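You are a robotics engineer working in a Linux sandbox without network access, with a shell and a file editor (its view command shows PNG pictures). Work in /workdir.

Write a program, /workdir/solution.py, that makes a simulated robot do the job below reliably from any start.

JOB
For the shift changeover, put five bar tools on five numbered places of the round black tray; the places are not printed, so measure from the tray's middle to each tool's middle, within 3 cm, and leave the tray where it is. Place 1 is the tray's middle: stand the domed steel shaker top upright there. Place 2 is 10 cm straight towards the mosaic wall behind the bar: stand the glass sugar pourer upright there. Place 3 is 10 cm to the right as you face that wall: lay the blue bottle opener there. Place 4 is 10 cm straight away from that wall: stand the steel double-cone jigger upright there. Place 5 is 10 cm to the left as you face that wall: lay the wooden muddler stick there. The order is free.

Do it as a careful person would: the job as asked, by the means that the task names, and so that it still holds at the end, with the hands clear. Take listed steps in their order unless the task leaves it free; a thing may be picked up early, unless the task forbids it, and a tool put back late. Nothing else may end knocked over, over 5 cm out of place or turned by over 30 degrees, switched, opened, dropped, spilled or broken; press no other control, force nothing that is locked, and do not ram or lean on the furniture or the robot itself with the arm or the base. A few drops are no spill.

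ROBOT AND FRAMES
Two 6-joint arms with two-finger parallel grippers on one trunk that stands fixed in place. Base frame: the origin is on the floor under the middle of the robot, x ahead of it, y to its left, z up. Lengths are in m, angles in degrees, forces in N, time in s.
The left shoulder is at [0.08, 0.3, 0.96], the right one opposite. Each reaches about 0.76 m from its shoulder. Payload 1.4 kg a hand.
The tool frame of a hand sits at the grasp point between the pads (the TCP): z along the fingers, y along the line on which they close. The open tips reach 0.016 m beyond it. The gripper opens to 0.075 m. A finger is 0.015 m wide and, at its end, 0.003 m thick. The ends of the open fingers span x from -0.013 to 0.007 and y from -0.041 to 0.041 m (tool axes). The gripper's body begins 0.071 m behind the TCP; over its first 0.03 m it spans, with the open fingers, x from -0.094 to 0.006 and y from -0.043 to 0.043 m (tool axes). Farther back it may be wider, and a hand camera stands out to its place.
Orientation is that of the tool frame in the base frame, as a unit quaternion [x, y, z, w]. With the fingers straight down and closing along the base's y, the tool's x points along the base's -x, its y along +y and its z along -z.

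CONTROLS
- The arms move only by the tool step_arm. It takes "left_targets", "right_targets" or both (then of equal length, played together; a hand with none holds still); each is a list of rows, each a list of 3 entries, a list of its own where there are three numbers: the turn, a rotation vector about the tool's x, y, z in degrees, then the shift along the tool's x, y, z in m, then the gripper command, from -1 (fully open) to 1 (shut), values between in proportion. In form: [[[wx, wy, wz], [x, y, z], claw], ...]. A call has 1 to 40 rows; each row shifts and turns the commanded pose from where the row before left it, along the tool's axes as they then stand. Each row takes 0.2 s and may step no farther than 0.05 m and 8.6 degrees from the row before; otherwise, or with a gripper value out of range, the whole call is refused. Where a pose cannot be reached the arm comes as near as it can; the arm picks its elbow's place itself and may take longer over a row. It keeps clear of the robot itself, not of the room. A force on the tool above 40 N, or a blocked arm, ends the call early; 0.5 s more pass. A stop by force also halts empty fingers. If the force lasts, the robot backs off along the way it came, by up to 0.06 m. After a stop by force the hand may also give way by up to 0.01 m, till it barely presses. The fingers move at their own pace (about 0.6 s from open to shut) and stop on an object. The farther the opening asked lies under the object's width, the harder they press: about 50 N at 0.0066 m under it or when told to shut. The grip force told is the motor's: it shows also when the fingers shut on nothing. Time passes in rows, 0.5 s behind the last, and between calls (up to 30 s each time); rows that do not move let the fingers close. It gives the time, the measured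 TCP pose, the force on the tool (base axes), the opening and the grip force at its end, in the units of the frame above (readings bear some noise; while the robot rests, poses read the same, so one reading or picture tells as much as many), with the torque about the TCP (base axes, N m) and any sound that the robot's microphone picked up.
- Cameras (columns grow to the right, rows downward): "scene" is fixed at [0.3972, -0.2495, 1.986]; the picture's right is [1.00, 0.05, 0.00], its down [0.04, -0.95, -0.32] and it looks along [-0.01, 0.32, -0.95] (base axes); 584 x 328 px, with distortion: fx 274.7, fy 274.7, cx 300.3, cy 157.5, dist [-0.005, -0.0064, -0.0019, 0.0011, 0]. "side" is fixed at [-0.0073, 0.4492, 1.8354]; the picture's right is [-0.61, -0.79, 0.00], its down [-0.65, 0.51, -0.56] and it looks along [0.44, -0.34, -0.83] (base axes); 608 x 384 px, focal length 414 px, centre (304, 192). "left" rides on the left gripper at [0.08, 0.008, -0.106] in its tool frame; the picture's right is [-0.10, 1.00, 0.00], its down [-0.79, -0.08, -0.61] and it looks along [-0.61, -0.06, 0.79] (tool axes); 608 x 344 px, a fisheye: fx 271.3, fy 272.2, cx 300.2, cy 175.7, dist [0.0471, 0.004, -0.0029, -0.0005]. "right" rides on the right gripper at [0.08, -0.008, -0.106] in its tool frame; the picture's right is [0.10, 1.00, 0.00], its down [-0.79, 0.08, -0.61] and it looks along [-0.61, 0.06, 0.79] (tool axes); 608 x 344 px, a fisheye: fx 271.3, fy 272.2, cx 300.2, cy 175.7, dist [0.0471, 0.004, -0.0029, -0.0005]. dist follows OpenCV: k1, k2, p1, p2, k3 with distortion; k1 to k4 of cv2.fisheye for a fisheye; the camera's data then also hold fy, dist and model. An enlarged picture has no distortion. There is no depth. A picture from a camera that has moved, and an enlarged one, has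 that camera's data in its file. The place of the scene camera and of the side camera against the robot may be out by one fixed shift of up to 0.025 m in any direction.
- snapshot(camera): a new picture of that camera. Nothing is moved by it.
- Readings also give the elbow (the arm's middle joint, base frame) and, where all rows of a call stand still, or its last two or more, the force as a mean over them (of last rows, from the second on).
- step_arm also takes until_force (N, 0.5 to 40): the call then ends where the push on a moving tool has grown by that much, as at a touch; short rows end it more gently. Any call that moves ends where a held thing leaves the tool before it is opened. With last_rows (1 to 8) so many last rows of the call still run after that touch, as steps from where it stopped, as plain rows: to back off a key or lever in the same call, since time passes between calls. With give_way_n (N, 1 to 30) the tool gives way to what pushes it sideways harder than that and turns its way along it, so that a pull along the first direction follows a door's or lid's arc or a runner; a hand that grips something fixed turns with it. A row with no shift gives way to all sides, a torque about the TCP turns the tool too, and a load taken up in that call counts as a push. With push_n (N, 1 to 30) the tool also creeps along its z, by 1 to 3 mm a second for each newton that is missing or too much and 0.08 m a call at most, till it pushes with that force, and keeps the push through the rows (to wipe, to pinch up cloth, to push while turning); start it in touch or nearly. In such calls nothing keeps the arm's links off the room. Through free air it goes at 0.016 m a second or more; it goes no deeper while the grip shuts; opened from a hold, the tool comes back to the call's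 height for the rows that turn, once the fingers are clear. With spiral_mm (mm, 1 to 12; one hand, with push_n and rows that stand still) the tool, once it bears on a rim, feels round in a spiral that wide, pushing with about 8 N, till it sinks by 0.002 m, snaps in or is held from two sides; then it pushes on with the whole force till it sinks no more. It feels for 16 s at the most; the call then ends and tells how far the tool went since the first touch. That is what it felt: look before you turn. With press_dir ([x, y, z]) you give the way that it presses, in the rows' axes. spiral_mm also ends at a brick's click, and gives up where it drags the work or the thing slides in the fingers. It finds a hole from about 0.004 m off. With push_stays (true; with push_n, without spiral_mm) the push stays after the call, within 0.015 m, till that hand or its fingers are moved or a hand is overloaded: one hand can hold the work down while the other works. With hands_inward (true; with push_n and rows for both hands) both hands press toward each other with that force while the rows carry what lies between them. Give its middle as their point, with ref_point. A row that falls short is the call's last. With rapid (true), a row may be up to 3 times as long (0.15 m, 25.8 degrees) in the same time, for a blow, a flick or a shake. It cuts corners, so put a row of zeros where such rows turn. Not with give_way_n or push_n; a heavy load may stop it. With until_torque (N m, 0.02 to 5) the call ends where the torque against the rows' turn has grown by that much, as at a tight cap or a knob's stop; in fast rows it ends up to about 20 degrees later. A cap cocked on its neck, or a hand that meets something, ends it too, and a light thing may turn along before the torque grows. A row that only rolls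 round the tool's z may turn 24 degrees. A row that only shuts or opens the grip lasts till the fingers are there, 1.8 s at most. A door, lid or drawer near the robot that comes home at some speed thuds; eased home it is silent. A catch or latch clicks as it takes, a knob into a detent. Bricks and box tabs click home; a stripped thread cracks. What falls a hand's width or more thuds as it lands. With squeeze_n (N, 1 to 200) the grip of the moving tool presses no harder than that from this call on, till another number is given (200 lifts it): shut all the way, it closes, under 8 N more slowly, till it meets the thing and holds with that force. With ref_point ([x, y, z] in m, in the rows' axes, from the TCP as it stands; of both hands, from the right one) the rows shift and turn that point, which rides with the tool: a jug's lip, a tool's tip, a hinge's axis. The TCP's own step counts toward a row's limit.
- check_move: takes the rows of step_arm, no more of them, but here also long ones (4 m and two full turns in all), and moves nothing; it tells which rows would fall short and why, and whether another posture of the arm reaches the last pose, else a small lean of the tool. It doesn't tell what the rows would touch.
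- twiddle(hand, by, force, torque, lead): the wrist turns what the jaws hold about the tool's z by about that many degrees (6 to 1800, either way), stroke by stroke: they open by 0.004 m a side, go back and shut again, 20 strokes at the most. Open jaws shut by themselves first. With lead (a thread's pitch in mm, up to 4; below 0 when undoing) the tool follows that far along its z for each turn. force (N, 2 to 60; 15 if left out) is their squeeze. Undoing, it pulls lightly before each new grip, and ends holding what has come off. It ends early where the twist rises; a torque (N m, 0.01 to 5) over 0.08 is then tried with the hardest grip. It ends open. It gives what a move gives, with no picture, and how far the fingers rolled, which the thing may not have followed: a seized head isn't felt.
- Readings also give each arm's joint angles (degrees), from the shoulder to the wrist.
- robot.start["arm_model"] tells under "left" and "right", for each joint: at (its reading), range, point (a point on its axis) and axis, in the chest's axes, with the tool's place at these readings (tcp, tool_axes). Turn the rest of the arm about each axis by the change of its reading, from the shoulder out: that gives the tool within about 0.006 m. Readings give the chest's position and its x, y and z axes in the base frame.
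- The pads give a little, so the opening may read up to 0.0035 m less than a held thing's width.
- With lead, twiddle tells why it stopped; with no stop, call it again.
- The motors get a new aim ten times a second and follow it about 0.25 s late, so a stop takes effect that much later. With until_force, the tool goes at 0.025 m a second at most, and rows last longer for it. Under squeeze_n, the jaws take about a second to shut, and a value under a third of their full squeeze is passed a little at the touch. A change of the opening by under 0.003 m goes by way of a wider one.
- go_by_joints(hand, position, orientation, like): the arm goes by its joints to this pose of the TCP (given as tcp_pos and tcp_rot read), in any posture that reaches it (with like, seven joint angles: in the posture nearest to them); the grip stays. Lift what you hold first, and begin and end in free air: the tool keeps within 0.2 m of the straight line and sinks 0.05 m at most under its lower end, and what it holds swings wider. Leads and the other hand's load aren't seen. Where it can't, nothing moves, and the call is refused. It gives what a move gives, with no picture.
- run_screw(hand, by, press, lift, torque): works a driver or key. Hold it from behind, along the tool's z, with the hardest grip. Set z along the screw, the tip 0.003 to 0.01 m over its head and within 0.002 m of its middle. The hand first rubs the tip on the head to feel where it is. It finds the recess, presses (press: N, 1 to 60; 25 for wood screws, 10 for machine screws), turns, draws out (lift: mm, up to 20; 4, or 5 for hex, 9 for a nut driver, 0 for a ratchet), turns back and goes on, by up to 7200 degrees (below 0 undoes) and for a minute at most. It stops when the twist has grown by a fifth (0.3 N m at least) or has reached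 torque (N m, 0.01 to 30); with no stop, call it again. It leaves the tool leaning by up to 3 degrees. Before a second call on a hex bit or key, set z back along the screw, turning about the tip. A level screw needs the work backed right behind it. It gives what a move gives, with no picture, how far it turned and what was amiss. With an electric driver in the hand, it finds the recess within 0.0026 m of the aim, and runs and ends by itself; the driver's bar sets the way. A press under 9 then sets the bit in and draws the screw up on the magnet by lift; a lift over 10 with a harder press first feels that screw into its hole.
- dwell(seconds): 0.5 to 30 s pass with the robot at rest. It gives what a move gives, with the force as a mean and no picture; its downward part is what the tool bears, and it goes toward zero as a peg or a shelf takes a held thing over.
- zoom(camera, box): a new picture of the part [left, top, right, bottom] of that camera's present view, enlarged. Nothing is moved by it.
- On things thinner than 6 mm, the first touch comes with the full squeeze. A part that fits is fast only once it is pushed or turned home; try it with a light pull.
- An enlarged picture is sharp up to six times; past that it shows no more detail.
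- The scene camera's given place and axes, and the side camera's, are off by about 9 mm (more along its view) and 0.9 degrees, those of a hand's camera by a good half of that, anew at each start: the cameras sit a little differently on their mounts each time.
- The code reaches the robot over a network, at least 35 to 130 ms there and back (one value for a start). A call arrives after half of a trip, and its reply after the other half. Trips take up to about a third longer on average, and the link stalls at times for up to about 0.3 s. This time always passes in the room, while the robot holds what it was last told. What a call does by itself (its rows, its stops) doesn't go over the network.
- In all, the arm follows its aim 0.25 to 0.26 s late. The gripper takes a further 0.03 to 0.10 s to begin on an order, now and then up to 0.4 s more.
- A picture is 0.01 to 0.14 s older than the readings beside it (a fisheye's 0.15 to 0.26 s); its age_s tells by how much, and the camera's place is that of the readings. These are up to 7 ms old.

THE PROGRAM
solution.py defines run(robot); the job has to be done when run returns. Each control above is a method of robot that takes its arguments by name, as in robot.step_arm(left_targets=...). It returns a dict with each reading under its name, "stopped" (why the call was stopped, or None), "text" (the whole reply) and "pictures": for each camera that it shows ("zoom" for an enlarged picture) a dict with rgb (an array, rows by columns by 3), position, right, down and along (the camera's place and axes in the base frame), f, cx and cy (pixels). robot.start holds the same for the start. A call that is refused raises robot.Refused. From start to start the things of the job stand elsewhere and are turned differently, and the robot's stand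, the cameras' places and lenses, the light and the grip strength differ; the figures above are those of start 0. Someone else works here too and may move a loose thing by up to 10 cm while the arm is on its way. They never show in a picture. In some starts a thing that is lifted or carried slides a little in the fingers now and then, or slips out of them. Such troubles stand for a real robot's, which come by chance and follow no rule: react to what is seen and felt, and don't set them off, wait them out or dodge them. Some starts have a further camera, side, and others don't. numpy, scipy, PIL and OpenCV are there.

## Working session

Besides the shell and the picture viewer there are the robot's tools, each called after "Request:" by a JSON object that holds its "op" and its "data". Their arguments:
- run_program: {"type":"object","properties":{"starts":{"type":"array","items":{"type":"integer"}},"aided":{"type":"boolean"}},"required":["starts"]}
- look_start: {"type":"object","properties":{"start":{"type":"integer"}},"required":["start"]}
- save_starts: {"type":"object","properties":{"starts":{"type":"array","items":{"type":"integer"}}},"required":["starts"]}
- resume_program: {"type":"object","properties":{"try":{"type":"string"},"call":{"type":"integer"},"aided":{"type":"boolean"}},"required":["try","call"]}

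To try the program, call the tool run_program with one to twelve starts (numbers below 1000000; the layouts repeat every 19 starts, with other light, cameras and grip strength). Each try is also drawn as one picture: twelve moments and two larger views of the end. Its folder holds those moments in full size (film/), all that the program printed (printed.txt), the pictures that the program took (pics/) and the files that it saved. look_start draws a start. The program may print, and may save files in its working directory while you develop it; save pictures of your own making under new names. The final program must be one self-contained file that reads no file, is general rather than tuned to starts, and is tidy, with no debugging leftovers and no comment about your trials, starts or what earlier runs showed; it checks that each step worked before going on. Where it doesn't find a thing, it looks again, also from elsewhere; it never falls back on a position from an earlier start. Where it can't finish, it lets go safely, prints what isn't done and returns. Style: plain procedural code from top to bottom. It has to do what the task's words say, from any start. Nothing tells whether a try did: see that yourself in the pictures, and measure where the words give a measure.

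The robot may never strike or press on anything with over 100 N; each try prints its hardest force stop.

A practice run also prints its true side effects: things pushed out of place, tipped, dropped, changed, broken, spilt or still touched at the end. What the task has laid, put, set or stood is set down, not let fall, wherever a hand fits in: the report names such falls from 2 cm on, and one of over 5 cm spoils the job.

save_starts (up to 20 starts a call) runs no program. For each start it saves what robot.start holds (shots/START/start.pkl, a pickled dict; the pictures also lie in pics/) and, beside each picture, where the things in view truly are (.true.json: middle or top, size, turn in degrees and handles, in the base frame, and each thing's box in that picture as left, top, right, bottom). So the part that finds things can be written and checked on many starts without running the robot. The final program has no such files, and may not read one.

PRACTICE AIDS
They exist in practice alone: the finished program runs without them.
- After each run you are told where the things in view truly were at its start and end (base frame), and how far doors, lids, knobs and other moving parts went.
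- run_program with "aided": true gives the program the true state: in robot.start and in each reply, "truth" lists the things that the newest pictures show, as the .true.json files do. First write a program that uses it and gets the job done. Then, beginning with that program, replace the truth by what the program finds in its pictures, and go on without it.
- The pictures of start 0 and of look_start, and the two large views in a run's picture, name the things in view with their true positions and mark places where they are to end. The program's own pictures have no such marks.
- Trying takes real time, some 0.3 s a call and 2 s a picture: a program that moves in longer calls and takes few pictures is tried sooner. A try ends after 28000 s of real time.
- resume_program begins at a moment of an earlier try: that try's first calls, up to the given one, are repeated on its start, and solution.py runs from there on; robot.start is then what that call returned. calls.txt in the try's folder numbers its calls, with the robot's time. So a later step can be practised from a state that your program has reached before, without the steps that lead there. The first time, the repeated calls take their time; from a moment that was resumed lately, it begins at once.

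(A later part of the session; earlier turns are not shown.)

```bash
cd /workdir/src; cat a_head.py b_vision.py
```

```text
"""Lays five bar tools on their places of the round tray.

The scene camera finds the things by their outlines, the hand cameras calibrate it and
guide each grasp, and a small planner picks hand, grasp, order and way for each tool.
Lengths are in metres, angles in radians unless a name or a row of step_arm says degrees.
"""
import itertools

import cv2
import numpy as np
from scipy.spatial.transform import Rotation

UP = np.array([0.0, 0.0, 1.0])
WALLWARD = np.array([1.0, 0.0, 0.0])
LEFTWARD = np.cross(UP, WALLWARD)

# ---------------------------------------------------------------- the job and its things

TRAY, SHAKER, POURER, OPENER, JIGGER, MUDDLER = (
    "tray", "shaker top", "sugar pourer", "bottle opener", "jigger", "muddler")
PLACES = {SHAKER: 0.0 * WALLWARD, POURER: 0.1 * WALLWARD, OPENER: -0.1 * LEFTWARD,
          JIGGER: -0.1 * WALLWARD, MUDDLER: 0.1 * LEFTWARD}
STANDING = (POURER, SHAKER, JIGGER)
LYING = (MUDDLER, OPENER)
THINGS = (TRAY, *LYING, *STANDING)

COUNTER = 0.9
COUNTER_AREA = ((0.30, 0.90), (-0.62, 0.80))
ANYWHERE = dict.fromkeys(THINGS, COUNTER_AREA)
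TRAY_FLOOR = COUNTER + 0.004
TRAY_INSIDE, TRAY_OUTSIDE = 0.1605, 0.175

# Each thing as a turned profile: distance along its axis from its middle, radius,
# and whether that circle shows as a line even where it is no silhouette.
PROFILES = {name: np.array(rows) for name, rows in {
    TRAY: [(-0.012, 0.163, 0), (0.011, 0.175, 1)],
    JIGGER: [(-0.044, 0.0188, 0), (-0.009, 0.0088, 1), (0.044, 0.0212, 1)],
    SHAKER: [(-0.0465, 0.037, 0), (-0.0385, 0.039, 0), (-0.0315, 0.042, 0), (-0.0185, 0.039, 0),
             (-0.0095, 0.036, 0), (0.0065, 0.025, 0), (0.0115, 0.0215, 1), (0.043, 0.0222, 1),
             (0.0465, 0.009, 0)],
    POURER: [(-0.0675, 0.034, 0), (0.033, 0.034, 0), (0.048, 0.028, 0), (0.06, 0.027, 0), (0.0675, 0.009, 0)],
    MUDDLER: [(-0.1025, 0.008, 0), (-0.095, 0.0115, 0), (-0.022, 0.009, 0), (0.02, 0.009, 0),
              (0.063, 0.01, 0), (0.095, 0.0138, 0), (0.1025, 0.0132, 0)],
    OPENER: [(-0.07, 0.005, 0), (-0.059, 0.01, 0), (-0.034, 0.011, 0), (0.018, 0.0073, 0)],
}.items()}
# The pourer's glass hardly shows: what is seen of it is the sugar and, above a gap, the cap.
OUTLINES = {**PROFILES, POURER: np.array([(-0.0675, 0.0277, 0), (0.0189, 0.0277, 1), (0.019, 0.0, 0), (0.0484, 0.0, 0),
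                                          (0.0485, 0.0267, 1), (0.06, 0.026, 0), (0.0675, 0.009, 0)])}
# Half of the opener's flat ring: along the axis, across it.
OPENER_RING = np.array([(0.028, 0.008), (0.036, 0.02), (0.064, 0.02), (0.07, 0.013), (0.07, 0.0)])

# ---------------------------------------------------------------- the robot

SIDES = {"left": 1.0, "right": -1.0}
# Edges of one open finger as the hand's camera sees them, in the tool frame.
FINGER_EDGES = np.array([(7.7, 60.5, -55.0), (7.5, 56.4, -43.7), (7.1, 43.8, -12.3), (7.2, 39.8, 10.8),
                         (7.3, 37.6, 15.2), (-4.2, 37.6, 14.6), (-14.0, 37.6, 5.2), (-25.7, 37.8, -10.8),
                         (-39.7, 37.9, -31.4)]) / 1000
FINGERS = "fingers"

SHOULDER_AXIS, SHOULDER_OUT = np.array([0.06, 0.3, 0.96]), 0.02
UPPER_ARM, FOREARM, FOREARM_BEND, WRIST = 0.264, 0.2522, np.radians(13.76), 0.0739
WRIST_IN_TOOL = np.array([-0.044, 0.0, -0.1666])
JOINT_LOW = np.radians([-148, -88, 24, -88, -88, -118])
JOINT_HIGH = np.radians([148, 118, 175, 88, 88, 118])
JOINT_STIFFNESS = np.array([80, 77, 135, 14, 14, 14])
# How far the joints are likely to be from their readings; in the home posture that does not shift the tool.
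LIKELY_JOINT_OFFSETS = np.radians([0.4, 0.45, 0.3, 2.3, 1.3, 2.2])
HOME = np.radians([0, 5, 87.5, 87.5, 0, 0])
MOST_TRIM = np.radians([1.5, 2, 2.5, 5, 3, 3])
PARKED = np.radians([85, -10, 85, 68, 0, 0])
FULL_OPENING = 0.075

# Balls (x, y, z, radius in the tool frame) that cover one shut finger, and the rest of the hand.
FINGER_BALLS = np.array([(2, 2, 12, 4), (-5, 2, 10, 4), (2, 3, 2, 5), (-12, 2, 0, 4), (1, 4, -12, 6), (-20, 3, -11, 5),
                         (-1, 7, -26, 8), (-15, 6, -25, 7), (-32, 4, -26, 6), (-4, 11, -42, 11), (-24, 9, -42, 10),
                         (-46, 7, -42, 9), (-5, 13, -58, 12), (-32, 12, -58, 12), (-60, 10, -58, 12)]) / 1000
HAND_BALLS = np.array([(x, y, -86, 19) for x in (-10, -44, -78) for y in (-36, -12, 12, 36)]
                      + [(-44, 0, -120, 42), (-44, 0, -165, 45), (10, 0, -122, 13), (35, 0, -122, 13),
                         (58, 0, -122, 13), (84, 8, -118, 17), (84, -8, -118, 17)]) / 1000

# ---------------------------------------------------------------- how the things are handled

# Where along its axis each thing is gripped, from its middle, and how far the fingers open round it.
GRIP_AT = {POURER: 0.052, SHAKER: 0.027, JIGGER: 0.028, MUDDLER: 0.0, OPENER: -0.026}
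OPENING = {POURER: 0.075, SHAKER: 0.075, JIGGER: 0.07, MUDDLER: 0.046, OPENER: 0.046}
# How far short of that point it may be gripped instead, at some cost.
GRIP_SHORT = {POURER: [0.006], SHAKER: [0.006], JIGGER: [0.006], MUDDLER: [0.025, 0.075, -0.075], OPENER: [0.025, -0.035]}
# Ways to come at a lying tool, which the closing fingers then turn or shift: degrees askew, how far aside, opening, cost.
ROD_APPROACHES = np.array([(0, 0, 0.052, 0), (0, 0, 0.038, 1), (0, 0, 0.03, 4)]
                          + [(side * askew, side * aside, opening, cost) for side in (1, -1) for askew, aside, opening, cost in
                             [(15, 0, 0.056, 1), (30, 0, 0.064, 4), (42, 0, 0.075, 8), (0, 0.012, 0.046, 8), (0, 0.017, 0.046, 25)]])
STAND_OFF, LIFT = 0.07, 0.02
COST_OF_SETTING_ASIDE, COST_OF_TOUCHING, COST_OF_FAILING = 8.0, 70.0, 1000.0
WEIGHT = {POURER: 5.5, SHAKER: 1.0, JIGGER: 0.8, MUDDLER: 0.8, OPENER: 0.8}
# The least and the greatest opening at which the shut fingers hold the thing.
HELD_WIDTH = {POURER: (0.045, 0.071), SHAKER: (0.035, 0.055), JIGGER: (0.022, 0.048), MUDDLER: (0.012, 0.03),
              OPENER: (0.011, 0.03)}
FOUND_SCORE, SEEN_SCORE = 0.46, 0.3
GOOD_ENOUGH, ALLOWED = 0.019, 0.03
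MOST_MOVES, MOST_MISSES = 22, 6


# ---------------------------------------------------------------- geometry

def turn(vector):
    return Rotation.from_rotvec(vector.reshape(-1, 3)).as_matrix().reshape(vector.shape + (3,))


def unit(v):
    return v / (np.linalg.norm(v, axis=-1, keepdims=True) + 1e-12)


def level(yaw):
    return np.stack([np.cos(yaw), np.sin(yaw), 0.0 * yaw], -1)


def yaw_of(v):
    return np.arctan2(v[..., 1], v[..., 0])


def apart(a, b):
    """Distance as seen from above."""
    return np.linalg.norm((a - b)[..., :2], axis=-1)


def polyline(corners, gap):
    """Points and tangents along straight pieces."""
    points, tangents = [], []
    for a, b in zip(corners, corners[1:]):
        count = max(1, int(np.linalg.norm(b - a) / gap))
        points.append(a + (np.arange(count)[:, None] + 0.5) / count * (b - a))
        tangents.append(np.tile(unit(b - a), (count, 1)))
    return np.vstack(points), np.vstack(tangents)


def circle(centre, radius, gap):
    """Points and tangents of a level circle."""
    angles = np.linspace(0, 2 * np.pi, max(8, int(2 * np.pi * radius / gap)), endpoint=False)
    return centre + radius * level(angles), level(angles + np.pi / 2)


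def ends_of(name):
    """Where a thing begins and ends along its axis."""
    return PROFILES[name][0, 0], -PROFILES[name][0, 0]


def radius_of(name):
    return OPENER_RING[:, 1].max() if name == OPENER else PROFILES[name][:, 1].max()


def gap_to(name, thing, spots):
    """Roughly how far spots lie from a thing, as seen from above."""
    along = np.clip(((spots - thing["middle"]) * (1, 1, 0)) @ thing["axis"], *ends_of(name))
    return apart(spots, thing["middle"] + along[..., None] * thing["axis"]) - radius_of(name)


def without(name, things):
    return {other: thing for other, thing in things.items() if other != name}


def resting(name, spot, axis, things):
    """The thing as it rests above a spot, standing or lying, on the tray if that is there and else on the counter."""
    on_tray = name != TRAY and TRAY in things and apart(spot, things[TRAY]["middle"]) < TRAY_INSIDE
    height = -PROFILES[name][0, 0] if axis[2] > 0.5 else PROFILES[name][:, 1].max()
    return {"middle": np.array([spot[0], spot[1], (TRAY_FLOOR if on_tray else COUNTER) + height]), "axis": axis}


# ---------------------------------------------------------------- pictures

def project(picture, points):
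    offset = points - picture["position"]
    x, y, z = offset @ picture["right"], offset @ picture["down"], offset @ picture["along"]
    if picture.get("model") == "fisheye":
        r = np.hypot(x, y) + 1e-9
        angle = np.arctan2(r, z)
        scale = angle * np.polyval([*picture["dist"][::-1], 1.0], angle ** 2) / r
    else:
        scale = 1.0 / np.maximum(z, 1e-3)
    return np.stack([picture["cx"] + picture["f"] * x * scale,
                     picture["cy"] + picture.get("fy", picture["f"]) * y * scale], -1)


def moved_camera(picture, pivot, rotation, shift):
    turned = {key: rotation @ picture[key] for key in ("right", "down", "along")}
    return {**picture, **turned, "position": pivot + rotation @ (picture["position"] - pivot) + shift}


def in_frame(picture, origin, axes):
    """The picture with its camera given in another frame."""
    return moved_camera(picture, origin, axes.T, -origin)


def features(rgb):
    """Layers of a picture: edge direction and clearness, texture, sharp gradients and colour."""
    colour = cv2.GaussianBlur(np.log(rgb.astype(np.float32) + 12), (0, 0), 0.9)
    gx, gy = cv2.Scharr(colour, -1, 1, 0) / 32, cv2.Scharr(colour, -1, 0, 1) / 32
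    sharp = np.dstack([(gx * gx - gy * gy).mean(2), 2 * (gx * gy).mean(2), (gx * gx + gy * gy).mean(2)])
    pooled = cv2.GaussianBlur(sharp, (0, 0), 1.0)
    grain = np.median(pooled[..., 2]) + 1e-6
    return {"edges": pooled[..., :2] / (pooled[..., 2:] + 3 * grain), "sharp": sharp / grain,
            "texture": np.sqrt(pooled[..., 2]), "colour": colour,
            "seen": np.pad(np.ones(np.subtract(rgb.shape[:2], 4), np.float32), 2)}


def joined(tiles):
    """One picture with features from enlarged parts of the same camera's view."""
    f = tiles[0]["f"]
    corners = np.array([(np.array([(0, 0), tile["rgb"].shape[1::-1]]) - (tile["cx"], tile["cy"])) * f / tile["f"]
                        for tile in tiles]).reshape(-1, 2)
    centre, size = -corners.min(0), np.ptp(corners, axis=0).astype(int)
    whole = {}
    for tile in tiles:
        k = f / tile["f"]
        warp = np.array([[k, 0, centre[0] - k * tile["cx"]], [0, k, centre[1] - k * tile["cy"]]])
        layers = {key: cv2.warpAffine(layer, warp, size) for key, layer in features(tile["rgb"]).items()}
        for key, layer in layers.items():
            whole.setdefault(key, layer)[layers["seen"] > 0.99] = layer[layers["seen"] > 0.99]
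    return {**tiles[0], **whole, "cx": centre[0], "cy": centre[1]}


def sample(layer, pixels):
    flat = pixels.reshape(-1, pixels.shape[-2], 2).astype(np.float32)
    return cv2.remap(layer, flat, None, cv2.INTER_LINEAR).reshape(pixels.shape[:-1] + layer.shape[2:])


# ---------------------------------------------------------------- outlines

def turned_outline(profile, far, high, gap):
    """Visible lines of a turned body about z, seen from the point (far, 0, high)."""
    s, r, marked = profile.T
    sides = unit(np.column_stack([np.diff(s), -np.diff(r)]))
    faces = np.vstack([(0, -1), sides, (0, 1)])
    lines = []
    for i in np.flatnonzero(r):
        points, tangents = circle(s[i] * UP, r[i], gap)
        below, above = [out * (far * points[:, 0] / r[i] - r[i]) + up * (high - s[i]) > 0 for out, up in faces[i:i + 2]]
        shown = below | above if marked[i] else below != above
        lines.append((points[shown], tangents[shown]))
    for i, (out, up) in enumerate(sides):
        grazing = (r[i] - up * (high - s[i]) / out) / far
        if abs(grazing) < 1 and r[i] * r[i + 1]:
            for angle in (np.arccos(grazing), -np.arccos(grazing)):
                lines.append(polyline([r[j] * level(angle) + s[j] * UP for j in (i, i + 1)], gap))
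    points, tangents = map(np.vstack, zip(*lines))
    rays = points[:, None] + unit((far, 0, high) - points)[:, None] * np.linspace(0.004, 0.12, 20)[:, None]
    hidden = (np.hypot(rays[..., 0], rays[..., 1]) < np.interp(rays[..., 2], s, r, 0, 0) - 0.0007).any(1)
    return points[~hidden], tangents[~hidden]


def outline(name, thing, eye):
    """Points and tangents of the lines that a thing shows to an eye."""
    middle, axis = thing["middle"], thing["axis"]
    gap = 0.01 if name == TRAY else 0.003
    if name == FINGERS:
        lines = [polyline(FINGER_EDGES * (1, side, 1) + middle, 0.002) for side in (1, -1)]
    else:
        high = (eye - middle) @ axis
        across = eye - middle - high * axis
        frame = np.array([unit(across), np.cross(axis, unit(across)), axis])
        points, tangents = turned_outline(OUTLINES[name], np.linalg.norm(across) + 1e-6, high, gap)
        lines = [(middle + points @ frame, tangents @ frame)]
    if name == TRAY:
        points, tangents = circle(middle - 0.007 * UP, TRAY_INSIDE, gap)
        shown = ((eye - points) * np.cross(tangents, UP)).sum(1) < 0.5 * high
        lines += [(points[shown], tangents[shown]), circle(middle + 0.0115 * UP, TRAY_OUTSIDE - 0.005, gap)]
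    if name == OPENER:
        lines += [polyline(middle + OPENER_RING @ [axis, side * np.cross(UP, axis)], gap) for side in (1, -1)]
    return tuple(map(np.vstack, zip(*lines)))


def normals_at(picture, points, tangents):
    along = unit(project(picture, points + 1e-4 * tangents) - project(picture, points))
    return np.stack([-along[..., 1], along[..., 0]], -1)


def along_normals(layer, pixels, normals):
    """How strongly an edge layer points along the normals at these pixels."""
    values = sample(layer, pixels)
    nx, ny = normals[..., 0], normals[..., 1]
    return values[..., 0] * (nx * nx - ny * ny) + values[..., 1] * 2 * nx * ny


def agreement(picture, points, tangents, shifts=np.zeros((1, 3))):
    """For each shift of the lines, from -1 to 1: how well the picture's edges follow them."""
    pixels = project(picture, points + shifts[:, None])
    seen = sample(picture["seen"], pixels)
    match = along_normals(picture["edges"], pixels, normals_at(picture, points, tangents))
    return (match * seen).sum(1) / np.maximum(seen.sum(1), 0.45 * len(points))


def fit_score(picture, name, thing):
    return agreement(picture, *outline(name, thing, picture["position"]))[0]


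def square(reach, step):
    ticks = np.arange(-reach, reach + step / 2, step)
    return np.stack(np.meshgrid(ticks, ticks, [0.0], indexing="ij"), -1).reshape(-1, 3)


def best_shift(picture, name, thing, shifts):
    """The best score among shifted copies of a thing, and that copy."""
    scores = agreement(picture, *outline(name, thing, picture["position"]), shifts)
    return scores.max(), {**thing, "middle": thing["middle"] + shifts[scores.argmax()]}


def edge_pull(picture, name, thing, blur):
    """For each outline point: pixels to the edges near it, their weight, and pixels per metre of its motion."""
    points, tangents = outline(name, thing, picture["position"])
    pixels, normals = project(picture, points), normals_at(picture, points, tangents)
    offsets = np.linspace(-2.5 * blur, 2.5 * blur, 21)
    probes = pixels[:, None] + offsets[:, None] * normals[:, None]
    strength = np.maximum(along_normals(picture["sharp"], probes, normals[:, None]), 0)
    strength = strength / (strength.max(1, keepdims=True) + 6) * sample(picture["seen"], probes)
    strength = strength ** 2 * np.exp(-0.5 * (offsets / blur) ** 2)
    pull = strength @ offsets / (strength.sum(1) + 1e-9)
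    gain = np.stack([((project(picture, points + 1e-4 * axis) - pixels) * normals).sum(1) for axis in np.eye(3)], 1)
    return points, pull, strength.max(1), gain / 1e-4


def corrected(view, fixes):
    """A view with the corrections of its camera applied; its levers turn each into a turn and a shift."""
    twist = sum((levers @ fixes[key] for key, levers in view["levers"].items()), np.zeros(6))
    return {**moved_camera(view, view["pivot"], turn(twist[:3]), twist[3:]), "levers": {}}


def adjust(views, things, fixes, spreads, blurs):
    """Moves things and camera corrections, in place, until the outlines lie on the pictures' edges.

    spreads names what may move, with how far it is likely to: the six numbers of a camera
    correction, or a thing's three shifts and its turn about the vertical.
    """
    ends = np.cumsum([len(spread) for spread in spreads.values()])
    slots = {key: slice(end - len(spreads[key]), end) for key, end in zip(spreads, ends)}
    stiffness = np.concatenate(list(spreads.values())) ** -2.0
    moved = np.concatenate([fixes.get(key, np.zeros(4)) for key in spreads])
    for blur in np.repeat(blurs, 3):
        normal, slope = np.diag(stiffness), -stiffness * moved
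        for view, (name, thing) in itertools.product(views, things.items()):
            points, pull, weight, gain = edge_pull(corrected(view, fixes), name, thing, blur)
            rows = np.zeros((len(points), len(moved)))
            for key in view["levers"].keys() & slots:
                rows[:, slots[key]] = -np.hstack([np.cross(points - view["pivot"], gain), gain]) @ view["levers"][key]
            if name in slots:
                rows[:, slots[name]] = np.column_stack([gain, np.cross(points - thing["middle"], gain)[:, 2]])
            weighted = rows.T * weight / (2 * blur) ** 2
            normal += weighted @ rows
            slope += weighted @ pull
        step = np.linalg.solve(normal, slope)
        moved += step
        for key, slot in slots.items():
            if key in things:
                things[key] = {"middle": things[key]["middle"] + step[slot][:3],
                               "axis": turn(step[slot][3] * UP) @ things[key]["axis"]}
            else:
                fixes[key] = fixes[key] + step[slot]
```

```bash
cd /workdir/src; cat c_find.py d_plan.py
```

```text
# ---------------------------------------------------------------- finding the things

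def softened(picture, blur):
    return {**picture, "edges": cv2.GaussianBlur(picture["edges"], (0, 0), blur)}


def score_map(picture, name, area, step, things):
    """The outline score of a standing thing at each spot of an area, and those spots."""
    cell = square(12 * step, step)
    xs, ys = [np.arange(low + 12 * step, high + 12 * step, 25 * step) for low, high in area]
    scores, spots = [], []
    for x, y in itertools.product(xs, ys):
        thing = resting(name, np.array([x, y, 0]), UP, things)
        scores.append(agreement(picture, *outline(name, thing, picture["position"]), cell))
        spots.append(thing["middle"] + cell)
    return [np.reshape(values, (len(xs), len(ys), 25, 25, -1)).swapaxes(1, 2).reshape(25 * len(xs), 25 * len(ys), -1)
            for values in (scores, spots)]


def peaks(scores, spots, count):
    scores, spots = scores.ravel().copy(), spots.reshape(-1, 3)
    for _ in range(count):
        best = spots[scores.argmax()]
        yield best
        scores[apart(spots, best) < 0.02] = -1


def find_tray(picture, area):
    scores, spots = score_map(softened(picture, 1.5), TRAY, area, 0.003, {})
    tray = {"middle": next(peaks(scores, spots, 1)), "axis": UP}
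    return best_shift(picture, TRAY, tray, square(0.004, 0.001))


def rod_colour(picture, name):
    """From 0 to 1: how well each pixel has the colour of the rod."""
    red, green, blue = np.moveaxis(picture["colour"], -1, 0)
    if name == MUDDLER:
        margin = np.minimum(red - green - 0.15, red - blue - 0.3)
    else:
        margin = np.minimum(green - red - 0.08, blue - green)
    return np.clip(margin / 0.06, 0, 1) * picture["seen"]


def rod_candidates(picture, name, area):
    """Places and directions in which a bar of the rod's colour and size lies."""
    step = 0.003
    ticks = [np.arange(low - 40 * step, high + 40 * step, step) for low, high in area]
    spots = np.stack(np.meshgrid(*ticks, [COUNTER + 0.016], indexing="ij"), -1)[:, :, 0]
    colour = sample(rod_colour(picture, name), project(picture, spots))
    first, last = PROFILES[name][[0, -1], 0]
    offsets = square(40 * step, step).reshape(81, 81, 3)
    yaws = np.radians(np.arange(0, 180, 6))
    responses = []
    for yaw in yaws:
        inside = abs(offsets @ level(yaw)) < (last - first) / 2
        across = abs(offsets @ level(yaw + np.pi / 2))
        bar, beside = inside & (across < 0.007), inside & (across > 0.016) & (across < 0.026)
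        responses.append(cv2.filter2D(colour, -1, bar / bar.sum() - beside / beside.sum())[40:-40, 40:-40])
    response, best_yaw, spots = np.max(responses, 0), yaws[np.argmax(responses, 0)], spots[40:-40, 40:-40]
    for _ in range(3):
        at = np.unravel_index(response.argmax(), response.shape)
        yield response[at], spots[at], best_yaw[at]
        response[apart(spots, spots[at]) < 0.08] = -1


def find_rod(picture, name, area, things):
    """The best place for the muddler or the opener, with a score."""
    first, last = PROFILES[name][[0, -1], 0]
    found = []
    for colour, spot, yaw in rod_candidates(picture, name, area):
        for axis in level(yaw + np.radians([-6, -3, 0, 3, 6, 174, 177, 180, 183, 186])):
            thing = resting(name, spot - axis * (first + last) / 2, axis, things)
            score, thing = best_shift(picture, name, thing, square(0.014, 0.002))
            found.append((0.6 * score + 0.4 * colour, thing))
    return max(found, key=lambda entry: entry[0])


def steel_cues(picture, name, thing):
    """What tells the steel things apart: their top ring, and the sparkle on it and inside it."""
    height, radius = OUTLINES[name][OUTLINES[name][:, 1] > 0.015][-1, :2]
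    top = thing["middle"] + height * UP
    ring, tangents = circle(top, radius, 0.0015)
    inside = project(picture, top + (ring - top) * np.resize([0.2, 0.4, 0.6, 0.75], len(ring))[:, None])
    return (agreement(picture, ring, tangents)[0],
            np.median(sample(picture["texture"], project(picture, ring))),
            sample(picture["texture"], inside).mean(), sample(picture["colour"], inside)[:, 1].mean())


def steel_score(picture, name, thing):
    ring, rim, sparkle, brightness = steel_cues(picture, name, thing)
    score = 0.6 * fit_score(picture, name, thing) + 0.4 * ring + 2 * min(rim, 0.12) - 0.3 * max(0, brightness - 4.5)
    return score - 2 * max(0, sparkle - 0.08) if name == JIGGER else score + 4 * min(sparkle - 0.1, 0)


def borne_out(score, views, name, thing):
    """A score with half of it replaced by the fit in the hands' views, which a lamp's reflection does not have."""
    fits, weights = [score / 2], [0.5]
    for view in views:
        shown = sample(view["seen"], project(view, outline(name, thing, view["position"])[0])).mean()
        fits.append(best_shift(view, name, thing, square(0.006, 0.002))[0])
        weights.append((shown / np.linalg.norm(view["position"] - thing["middle"])) ** 2)
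    return score / 2 + np.average(fits, weights=weights)


def steel_candidates(picture, name, area, things):
    scores, spots = score_map(picture, name, area, 0.002, things)
    for other in set(things) - {TRAY, name}:
        scores[gap_to(other, things[other], spots) < 0.8 * PROFILES[name][0, 1]] = -1
    for middle in peaks(scores, spots, 10):
        yield best_shift(picture, name, {"middle": middle, "axis": UP}, square(0.002, 0.001))[1]


def find(picture, views, name, area, things):
    """The best place for a thing in an area of a picture, with a score; further views help to judge steel things."""
    if name == TRAY:
        return find_tray(picture, area)
    if name in LYING:
        return find_rod(picture, name, area, things)
    return max(((borne_out(steel_score(picture, name, thing), views, name, thing), thing)
                for thing in steel_candidates(picture, name, area, things)), key=lambda entry: entry[0])


def missing(things):
    return [name for name in THINGS if name not in things]


def find_in_scene(things, scene, views, areas):
    """Adds the missing things that the scene camera shows in their areas."""
    for name in missing(things):
        if name in areas:
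            score, thing = find(scene, views, name, areas[name], things)
            if score > FOUND_SCORE:
                found = {name: resting(name, thing["middle"], thing["axis"], things)}
                adjust([scene], found, {}, {name: np.array([0.004, 0.004, 1e-5, 0.05])}, (2, 1.5))
                things.update(found)


def find_in_views(things, views):
    """Adds the missing things on which two of the hands' views agree."""
    for name in missing(things):
        found = sorted((find(view, [], name, COUNTER_AREA, things) for view in views), key=lambda entry: -entry[0])
        for (_, thing), (score, second) in itertools.combinations(found, 2):
            if score > FOUND_SCORE and apart(thing["middle"], second["middle"]) < 0.02:
                things[name] = resting(name, thing["middle"], thing["axis"], things)
                break


def find_close_up(view, name, thing):
    """The thing in a hand's view, with a score; near where it is expected, its height is measured too."""
    shifts = np.vstack([square(0.1, 0.002)] + [square(0.026, 0.002) + z * UP for z in (-0.008, -0.004, 0.004, 0.008)])
    doubt = 0.06 * np.log1p(((shifts / (0.008, 0.008, 0.005)) ** 2).sum(1)).clip(0, 2)
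    options = []
    for yaw in np.radians([-8, -4, 0, 4, 8] if name in LYING else [0]):
        turned = {**thing, "axis": turn(yaw * UP) @ thing["axis"]}
        scores = agreement(view, *outline(name, turned, view["position"]), shifts) - doubt
        options.append((scores.max(), {**turned, "middle": thing["middle"] + shifts[scores.argmax()]}))
    found = {name: max(options, key=lambda option: option[0])[1]}
    adjust([view], found, {}, {name: np.array([0.004, 0.004, 0.002, 0.05])}, (2.5, 1.5))
    return fit_score(view, name, found[name]), found[name]


# ---------------------------------------------------------------- calibrating the cameras

def find_fingers(views):
    """How far the open fingers lie from where the hand's camera expects them, from views in the tool frame."""
    still = {**views[0], **{key: np.mean([view[key] for view in views], 0) for key in ("edges", "sharp")}}
    shifts = np.vstack([square(0.016, 0.002) + z * UP for z in np.arange(-0.016, 0.017, 0.002)])
    found = {FINGERS: best_shift(still, FINGERS, {"middle": np.zeros(3), "axis": UP}, shifts)[1]}
    adjust([still], found, {}, {FINGERS: np.array([0.01, 0.01, 0.01, 1e-6])}, (2, 1.5))
    return found[FINGERS]["middle"]


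def in_the_room(view, fingers, pose):
    """A view from the tool frame, placed by the fingers and the hand's pose; hand and lens rim count as not seen."""
    view = {**view, "position": view["position"] - fingers}
    mask = cv2.circle(np.ones(view["seen"].shape, np.uint8), (int(view["cx"]), int(view["cy"])), 300, 0, -1)
    for side in (1, -1):
        finger = FINGER_EDGES - (0, (FULL_OPENING - view["opening"]) / 2, 0)
        body = [(0.007, 0.0, -0.06), (0.007, 0.0, -0.11), (0.007, 0.07, -0.07)]
        corners = project(view, np.vstack([finger, body]) * (1, side, 1))
        cv2.fillPoly(mask, [corners.round().astype(np.int32)], 1)
    seen = view["seen"] * (1 - cv2.dilate(mask, np.ones((9, 9), np.uint8)))
    return {**moved_camera(view, np.zeros(3), pose[1], pose[0]), "seen": seen, "pivot": pose[0]}


def rough_fix(hand, views, things, random):
    """A random search for one arm's correction, and a shift of all things, that bring the outlines near the edges."""
    lines = [[np.vstack(part)[::2] for part in zip(*[outline(name, thing, view["position"]) for name, thing in things.items()])]
             for view in views]
    spread = np.r_[1.3 * LIKELY_JOINT_OFFSETS, 0.016, 0.016, 0.016]
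    mean, covariance = np.zeros(9), np.diag(spread ** 2)
    for blur, count in zip([6] * 6 + [4] * 5 + [2.5] * 5 + [1.5] * 4, [2500] + [500] * 19):
        trials = random.multivariate_normal(mean, covariance, count)
        scores = -0.004 * ((trials / spread) ** 2).sum(1) / blur
        for view, (points, tangents) in zip(views, lines):
            twists = trials[:, :6] @ view["levers"][hand].T
            offsets = points - view["pivot"] + (trials[:, 6:] - twists[:, 3:])[:, None]
            pixels = project(view, view["pivot"] + offsets @ turn(twists[:, :3]))
            edges = cv2.GaussianBlur(view["edges"] * view["seen"][..., None], (0, 0), blur)
            scores += along_normals(edges, pixels, normals_at(view, points, tangents)).mean(1)
        best = trials[np.argsort(scores)[-50:]]
        mean, covariance = best.mean(0), 0.8 * np.cov(best.T) + 0.25 * covariance
    return mean[:6], mean[6:]


def calibrate(world, scene, hand_views, least_fit):
    """Sets the scene camera's correction, the joints' offsets and the things so that all pictures agree.

    Returns False and changes nothing unless the tray then fits the views of each hand so well.
    """
    things, fixes, spreads = dict(world["things"]), {"scene": np.zeros(6)}, {"scene": np.repeat([0.015, 0.017], 3)}
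    fingers, views = {}, {}
    for hand, taken in hand_views.items():
        fingers[hand] = find_fingers(taken)
        views[hand] = [{**in_the_room(view, fingers[hand], pose_for(hand, view["joints"])),
                        "levers": {hand: offset_levers(hand, view["joints"]), (hand, index): np.eye(6)}}
                       for index, view in enumerate(taken)]
        spreads[hand] = LIKELY_JOINT_OFFSETS
        fixes[hand], shift = rough_fix(hand, views[hand], things, world["random"])
        for index in range(len(taken)):
            spreads[hand, index], fixes[hand, index] = np.repeat([0.006, 0.002], 3), np.r_[0, 0, 0, -shift]
    for name in things:
        spreads[name] = np.array([0.1, 0.1, 1e-4, 0.2 if name in LYING else 1e-6])
    adjust([scene, *itertools.chain(*views.values())], things, fixes, spreads, (4, 3, 2, 1.5))
    for hand in views:
        if np.mean([fit_score(corrected(view, fixes), TRAY, things[TRAY]) for view in views[hand]]) < least_fit:
            return False
    world.update(things=things, fixes=fixes, fingers=fingers)
    return True


# ---------------------------------------------------------------- the arms' geometry
# A pose is a pair (position, axes); both may be stacked.

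def tool_axes(yaw, tilt, roll=0.0):
    """Fingers tilted from straight down toward the given heading."""
    angles = np.stack(np.broadcast_arrays(yaw, np.pi - tilt, roll), -1)
    return Rotation.from_euler("ZYZ", angles.reshape(-1, 3)).as_matrix().reshape(angles.shape[:-1] + (3, 3))


def shoulder(hand):
    return SHOULDER_AXIS * (1, SIDES[hand], 1)


def pose_for(hand, joints):
    """The tool's pose at these joint angles: base, shoulder, elbow, wrist pitch, wrist swing and roll."""
    base, upper, elbow, wrist, swing, roll = np.moveaxis(joints, -1, 0)
    pitch = upper + elbow + wrist
    links = ((SHOULDER_OUT, np.pi / 2), (UPPER_ARM, upper), (FOREARM, upper + elbow - FOREARM_BEND), (WRIST, pitch))
    ahead, high = [sum(length * part(angle) for length, angle in links)[..., None] for part in (np.sin, np.cos)]
    axes = turn(base[..., None] * UP) @ turn(pitch[..., None] * (0, 1, 0)) @ turn(swing[..., None] * (-1, 0, 0))
    axes = axes @ turn(roll[..., None] * UP)
    return shoulder(hand) + ahead * level(base) + high * UP - axes @ WRIST_IN_TOOL, axes


def joints_for(hand, pose):
    """Joint angles for a pose; where it lies too far off, the elbow is straight."""
    position, axes = pose
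    wrist = position + axes @ WRIST_IN_TOOL - shoulder(hand)
    base = yaw_of(wrist)
    out, fingers = level(base), axes[..., 2]
    swing = np.arcsin(np.clip((fingers * level(base + np.pi / 2)).sum(-1), -1, 1))
    pitch = np.arctan2((fingers * out).sum(-1), fingers[..., 2]) % (2 * np.pi)
    ahead = (wrist * out).sum(-1) - SHOULDER_OUT - WRIST * np.sin(pitch)
    high = wrist[..., 2] - WRIST * np.cos(pitch)
    bend = np.arccos(np.clip((ahead ** 2 + high ** 2 - UPPER_ARM ** 2 - FOREARM ** 2) / (2 * UPPER_ARM * FOREARM), -1, 1))
    upper = np.arctan2(ahead, high) - np.arctan2(FOREARM * np.sin(bend), UPPER_ARM + FOREARM * np.cos(bend))
    x = np.cos(pitch)[..., None] * out - np.sin(pitch)[..., None] * UP
    roll = np.arctan2((axes[..., 0] * np.cross(fingers, x)).sum(-1), (axes[..., 0] * x).sum(-1))
    elbow = bend + FOREARM_BEND
    return np.stack([base, upper, elbow, pitch - upper - elbow, swing, roll], -1)


def drift(hand, offsets):
    return pose_for(hand, HOME + offsets)[0] - pose_for(hand, HOME)[0]


def true_pose_at(hand, joints, offsets):
    """Where the tool truly is while the joints read so."""
    position, axes = pose_for(hand, joints + offsets)
    return position - drift(hand, offsets), axes


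def readings_at(hand, pose, offsets):
    """What the joints read while the tool truly has this pose."""
    return joints_for(hand, (pose[0] + drift(hand, offsets), pose[1])) - offsets


def offset_levers(hand, joints):
    """How the tool turns and shifts (six rows, base axes) for a small offset of each joint (six columns)."""
    positions, axes = true_pose_at(hand, joints, 1e-5 * np.eye(7, 6, -1))
    return np.hstack([Rotation.from_matrix(axes[1:] @ axes[0].T).as_rotvec(), positions[1:] - positions[0]]).T / 1e-5


def strain(world, hand, pose):
    """The cost of true poses for the arm: it grows steeply near the limits of the joints."""
    joints = readings_at(hand, pose, world["fixes"][hand])
    room = np.minimum(joints - JOINT_LOW, JOINT_HIGH - joints) / np.radians([3, 3, 9, 3, 3, 3])
    return 2 / np.maximum(room.min(-1), 0.1) ** 2 + 0.5 * joints[..., 4] ** 2


def hand_balls(opening):
    """Balls that cover the hand at this opening; for stacked openings, stacked."""
    spread = np.multiply.outer(opening, (0, 0.5, 0, 0))[..., None, :]
    fingers = [(FINGER_BALLS + spread) * (1, side, 1, 1) for side in (1, -1)]
    return np.concatenate([*fingers, HAND_BALLS + 0 * spread], -2)


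def held_balls(name, thing, pose):
    """Balls in the tool frame that cover the surface of a held thing."""
    first, last = ends_of(name)
    profile, axis = PROFILES[name], thing["axis"]
    across = unit(np.cross(axis, (0.1, 0.2, 0.3)))
    around = turn(np.arange(8)[:, None] * np.pi / 4 * axis) @ across
    rings = [thing["middle"] + s * axis + np.interp(s, *profile[:, :2].T, right=radius_of(name)) * around
             for s in np.linspace(first, last, int((last - first) / 0.03) + 2)]
    return np.pad((np.vstack(rings) - pose[0]) @ pose[1], ((0, 0), (0, 1)), constant_values=0.002)


def placed_balls(pose, balls):
    """Centres and radii of the balls for stacked poses."""
    centres = pose[0][:, None] + balls[..., :3] @ pose[1].swapaxes(1, 2)
    return centres, np.broadcast_to(balls[..., 3], centres.shape[:2])


def nearness(name, thing, centres, radii):
    """For each set of balls, the cost of its coming near a thing; the tray stands for the counter too."""
    offset = centres - thing["middle"]
    along = offset @ thing["axis"]
    aside = np.sqrt(np.maximum(np.einsum("ijk,ijk->ij", offset, offset) - along ** 2, 0))
    beyond = np.maximum(abs(along) - ends_of(name)[1], 0)
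    if name == TRAY:
        rim = np.hypot(np.maximum(np.maximum(TRAY_INSIDE - aside, aside - TRAY_OUTSIDE), 0), beyond)
        floor = centres[..., 2] - np.where(aside < TRAY_OUTSIDE, TRAY_FLOOR, COUNTER)
        gaps = np.minimum(rim, floor + np.where(radii <= FINGER_BALLS[:, 3].max(), 0.025, 0))
    else:
        gaps = np.hypot(np.maximum(aside - np.interp(along, *envelope(name).T), 0), beyond)
    gap = (gaps - radii).min(1)
    return (np.maximum(0.035 - gap, 0) / 0.012) ** 2 + (np.maximum(0.008 - gap, 0) / 0.001) ** 2


def up_to(limit, cost):
    return np.where(cost < limit, cost, np.inf)


def envelope(name):
    """A thing's profile, filled out so that distances taken across it stay on the safe side."""
    ticks = np.linspace(*ends_of(name), 21)
    radii = np.interp(ticks, *PROFILES[name][:, :2].T, right=radius_of(name))
    return np.column_stack([ticks, [radii[abs(ticks - tick) < 0.02].max() for tick in ticks]])


def pose_cost(world, hand, pose, balls, things):
    """The cost of stacked true poses: for the arm, and for coming near anything."""
    centres, radii = placed_balls(pose, balls)
    return strain(world, hand, pose) + sum(nearness(name, thing, centres, radii) for name, thing in things.items())


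# ---------------------------------------------------------------- ways

def polar(hand, pose):
    wrist = pose[0] + pose[1] @ WRIST_IN_TOOL - shoulder(hand)
    return np.array([yaw_of(wrist), np.hypot(*wrist[:2]), wrist[2]])


def along_way(hand, way, shares):
    """Poses at these shares of a way: corners that are the wrist's polar place and the tool's turn so far."""
    start, end, corners = way
    ticks = np.linspace(0, 1, len(corners))
    bearing, far, high, turned = [np.interp(shares, ticks, column) for column in corners.T]
    axes = start[1] @ turn(turned[:, None] * Rotation.from_matrix(start[1].T @ end[1]).as_rotvec())
    return shoulder(hand) + far[:, None] * level(bearing) + high[:, None] * UP - axes @ WRIST_IN_TOOL, axes


def direct_way(hand, start, end):
    return start, end, np.array([[*polar(hand, start), 0], [*polar(hand, end), 1]])


def find_way(world, hand, start, end, balls, things, keep_low=False):
    """The cheapest of many ways round or over the things, and whether it keeps clear of them."""
    first, last = direct_way(hand, start, end)[2]
    random = world["random"]
    best, best_cost, clear = None, np.inf, False
    for attempt in range(2000):
        if attempt >= 400 and clear:
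            break
        if attempt >= 200 and attempt % (4 if clear else 2):
            corners = best[2] + random.normal(0, (0.04, 0.012, 0.008, 0.04), (4, 4)) * [[0], [1], [1], [0]]
        else:
            corners = first + np.c_[[0, random.uniform(0, 0.4), random.uniform(0.6, 1), 1]] * (last - first)
            corners[1:3] += min(attempt / 150, 1.0) * random.uniform((-0.1, -0.2, 0, -0.1), (0.1, 0.06, 0.2, 0.1), (2, 4))
        poses = along_way(hand, (start, end, corners), np.linspace(0, 1, 49))
        steps = np.linalg.norm(np.diff(poses[0], axis=0), axis=1)
        if steps.sum() < best_cost:
            costs = pose_cost(world, hand, poses, balls, things)
            too_high = np.maximum(poses[0][1:, 2] - end[0][2] - 0.028, 0) * keep_low
            cost = steps.sum() + (0.5 * np.maximum(costs[1:], costs[:-1]) + 25 * too_high) @ (steps + 1e-4)
            if cost < best_cost:
                best, best_cost, clear = (start, end, corners), cost, costs[3:].max() < COST_OF_TOUCHING
    return best, clear


# ---------------------------------------------------------------- grasps and order

def backed(pose, distance=STAND_OFF):
    """The pose drawn back along the fingers and a little up."""
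    return pose[0] + distance * unit(0.4 * UP - pose[1][..., 2]), pose[1]


def raised(pose, height=LIFT):
    return pose[0] + height * UP, pose[1]


def place_of(name, things):
    return things[TRAY]["middle"] + PLACES[name]


def put_at(name, spot, things):
    return resting(name, spot, UP if name in STANDING else WALLWARD, things)


def goal_of(name, things):
    """The muddler is aimed a little inside its place, so that its ends keep off the tray's rim."""
    return put_at(name, place_of(name, things) - (0.06 * PLACES[name] if name == MUDDLER else 0.0), things)


def grips_for(name):
    """The ways to hold a thing, as columns: side, way round, how far short of its grip point, tilt and cost."""
    flips, steepest = ((1, -1), 54) if name in LYING else ((1,), 90)
    tilts = np.radians(np.arange(steepest, -10, -3))
    side, flip, short, tilt = np.array(list(itertools.product((1, -1), flips, (0, *GRIP_SHORT[name]), tilts))).T[..., None]
    return side, flip, short, tilt, 1.5 * (tilt - 0.4) ** 2 + 3.0 * (short != 0) + 1000 * short ** 2


def doubts(world, name):
    """What each grip costs on top for being like one that has failed."""
    side, _, _, tilt, _ = grips_for(name)
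    return sum(2 * (side == side[grip]) * np.exp(-((tilt - tilt[grip]) / 0.2) ** 2) for grip in world["misses"][name])


def stations(world, name, thing, placing):
    """All poses in which a hand may take a thing or leave it here: a row for each grip, a column for each heading."""
    side, flip, short, tilt, _ = grips_for(name)
    aside, opening = np.zeros(1), OPENING[name]
    if name in STANDING:
        yaw, cost = np.radians(np.arange(-100, 101, 10)), 0.0
        forward, axis = level(yaw), UP
    elif placing:
        slant = np.radians([0, -8, 8] * 2)
        yaw, cost = yaw_of(thing["axis"]) + slant + np.repeat([0, np.pi], 3), 8 * abs(slant)
        forward = level(yaw)
        axis = flip[..., None] * forward
    else:
        askew, aside, opening, cost = ROD_APPROACHES.T
        axis, forward = thing["axis"], flip[..., None] * thing["axis"]
        yaw = yaw_of(forward) + np.radians(askew)
    axes = tool_axes(yaw, tilt)
    shape = axes.shape[:2]
    position = thing["middle"] + GRIP_AT[name] * axis - short[..., None] * forward + aside[:, None] * axes[..., 1]
    if name in LYING:
        position[..., 2] += 0.003 + 0.016 * np.cos(tilt) + 0.007 * np.sin(abs(tilt)) - PROFILES[name][:, 1].max()
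    pose = position, axes
    stages = (pose, raised(pose), backed(pose, STAND_OFF / 2), backed(pose))
    for hand, sign in SIDES.items():
        cost = cost + np.where(side == sign, up_to(3.5, np.max([strain(world, hand, stage) for stage in stages], 0)), 0)
    opening, reached = np.broadcast_to(opening, shape), np.isfinite(cost)
    balls = [placed_balls((p[reached], r[reached]), hand_balls(share * opening[reached]))
             for (p, r), share in zip(stages + (pose, pose), (1, 1, 1, 1, 0.72, 0.45))]
    return {"pose": pose, "opening": opening, "axis": np.broadcast_to(axis, position.shape), "cost": cost,
            "reached": reached, "balls": [np.concatenate(part, 1) for part in zip(*balls)]}


def room_between(name, thing, other, other_thing):
    spine = thing["middle"] + np.linspace(*ends_of(name), 15)[:, None] * thing["axis"]
    return gap_to(other, other_thing, spine).min() - radius_of(name)


def station_costs(world, name, thing, placing, things, memory):
    """The stations for a thing and their costs among the other things; what is worked out is kept in memory."""
    key = (name, placing, thing["middle"].tobytes())
    if key not in memory:
        memory[key] = stations(world, name, thing, placing)
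    table = memory[key]
    cost = table["cost"].copy()
    for other in things.keys() - {name}:
        pair = (other, things[other]["middle"].tobytes())
        if pair not in table:
            taken = placing and other != TRAY and room_between(name, thing, other, things[other]) < 0.005
            table[pair] = np.inf if taken else up_to(COST_OF_TOUCHING, nearness(other, things[other], *table["balls"]))
        cost[table["reached"]] += table[pair]
    return table, cost + (grips_for(name)[4] + doubts(world, name)) / 2


def best_move(world, name, goal, things, memory):
    """The cheapest single grasp that takes a thing to a goal."""
    picks, pick_costs = station_costs(world, name, things[name], False, things, memory)
    places, place_costs = station_costs(world, name, goal, True, things, memory)
    grip = (pick_costs.min(1) + place_costs.min(1)).argmin()
    pick, place = (grip, pick_costs[grip].argmin()), (grip, place_costs[grip].argmin())
    return {"cost": pick_costs[pick] + place_costs[place], "name": name, "grip": grip,
            "hand": "left" if grips_for(name)[0][grip] > 0 else "right", "opening": picks["opening"][pick],
            "pick": tuple(part[pick] for part in picks["pose"]), "place": tuple(part[place] for part in places["pose"]),
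            "goal": {"middle": goal["middle"], "axis": places["axis"][place]}}


def in_the_way(name, goal, things):
    """How many standing things a tool, or the hand behind it, would pass over on the straight way to a goal."""
    swept = np.linspace(things[name]["middle"], goal["middle"], 12) + np.linspace(-0.1, 0.03, 5)[:, None, None] * WALLWARD
    return sum(gap_to(other, things[other], swept).min() < 0.02 for other in (things.keys() - {name}) & set(STANDING))


def best_order(world, things, to_do, movable, memory):
    """The cost and steps (name, whether to its place) of the cheapest order.

    A movable tool may be set aside once, to make room or to change the grip; it is then left out of things.
    """
    key = (to_do, movable, *((name, things[name]["middle"].tobytes()) for name in PLACES if name in things))
    if key in memory:
        return memory[key]
    best = (COST_OF_FAILING * len(to_do), [])
    for name, final in [(name, True) for name in sorted(to_do)] + [(name, False) for name in sorted(movable)]:
        picks = station_costs(world, name, things[name], False, things, memory)[1].min(1) if name in things else 0.0
        if final:
            goal = goal_of(name, things)
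            places = station_costs(world, name, goal, True, things, memory)[1].min(1)
            cost = (picks + places).min() + (in_the_way(name, goal, things) if name in things else 0)
            after = {**things, name: goal}, to_do - {name}
        else:
            cost = picks.min() + COST_OF_SETTING_ASIDE
            after = without(name, things), to_do | {name}
        if cost < best[0]:
            later_cost, later = best_order(world, *after, movable - {name}, memory)
            best = min(best, (cost + later_cost, [(name, final)] + later))
    memory[key] = best
    return best


def move_aside(world, name, things, to_do, movable, memory):
    """The move to that free spot, on the tray or beside it, from which the rest goes best; its cost includes the rest."""
    beside = [ahead * WALLWARD + side * aside * LEFTWARD
              for ahead in (-0.09, -0.02) for side in (1, -1) for aside in (0.25, 0.32, 0.4)]
    moves = [best_move(world, name, put_at(name, things[TRAY]["middle"] + offset, things), things, memory)
             for offset in [0.9 * place for place in PLACES.values()] + beside]
    for move in moves:
        if np.isfinite(move["cost"]):
            move["cost"] += best_order(world, {**things, name: move["goal"]}, to_do | {name}, movable, memory)[0]
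    return min(moves, key=lambda move: move["cost"])


def misplaced(things, tolerance):
    """The tools that were found and lie farther than this from their places."""
    return {name for name in PLACES.keys() & things.keys() if apart(things[name]["middle"], place_of(name, things)) > tolerance}


def next_move(world):
    """The move to make now, or None if no tool can be brought nearer to its place."""
    things, memory = world["things"], {}
    movable = frozenset(name for name in PLACES.keys() & things.keys() if len(world["misses"][name]) < MOST_MISSES)
    to_do = movable & misplaced(things, GOOD_ENOUGH)
    steps = best_order(world, things, to_do, movable, memory)[1]
    while steps:
        name, final = steps[0]
        if final:
            return best_move(world, name, goal_of(name, things), things, memory)
        movable -= {name}
        move = move_aside(world, name, things, to_do, movable, memory)
        cost, steps = best_order(world, things, to_do, movable, memory)
        if move["cost"] + COST_OF_SETTING_ASIDE / 2 < cost:
            return move
    return None
```

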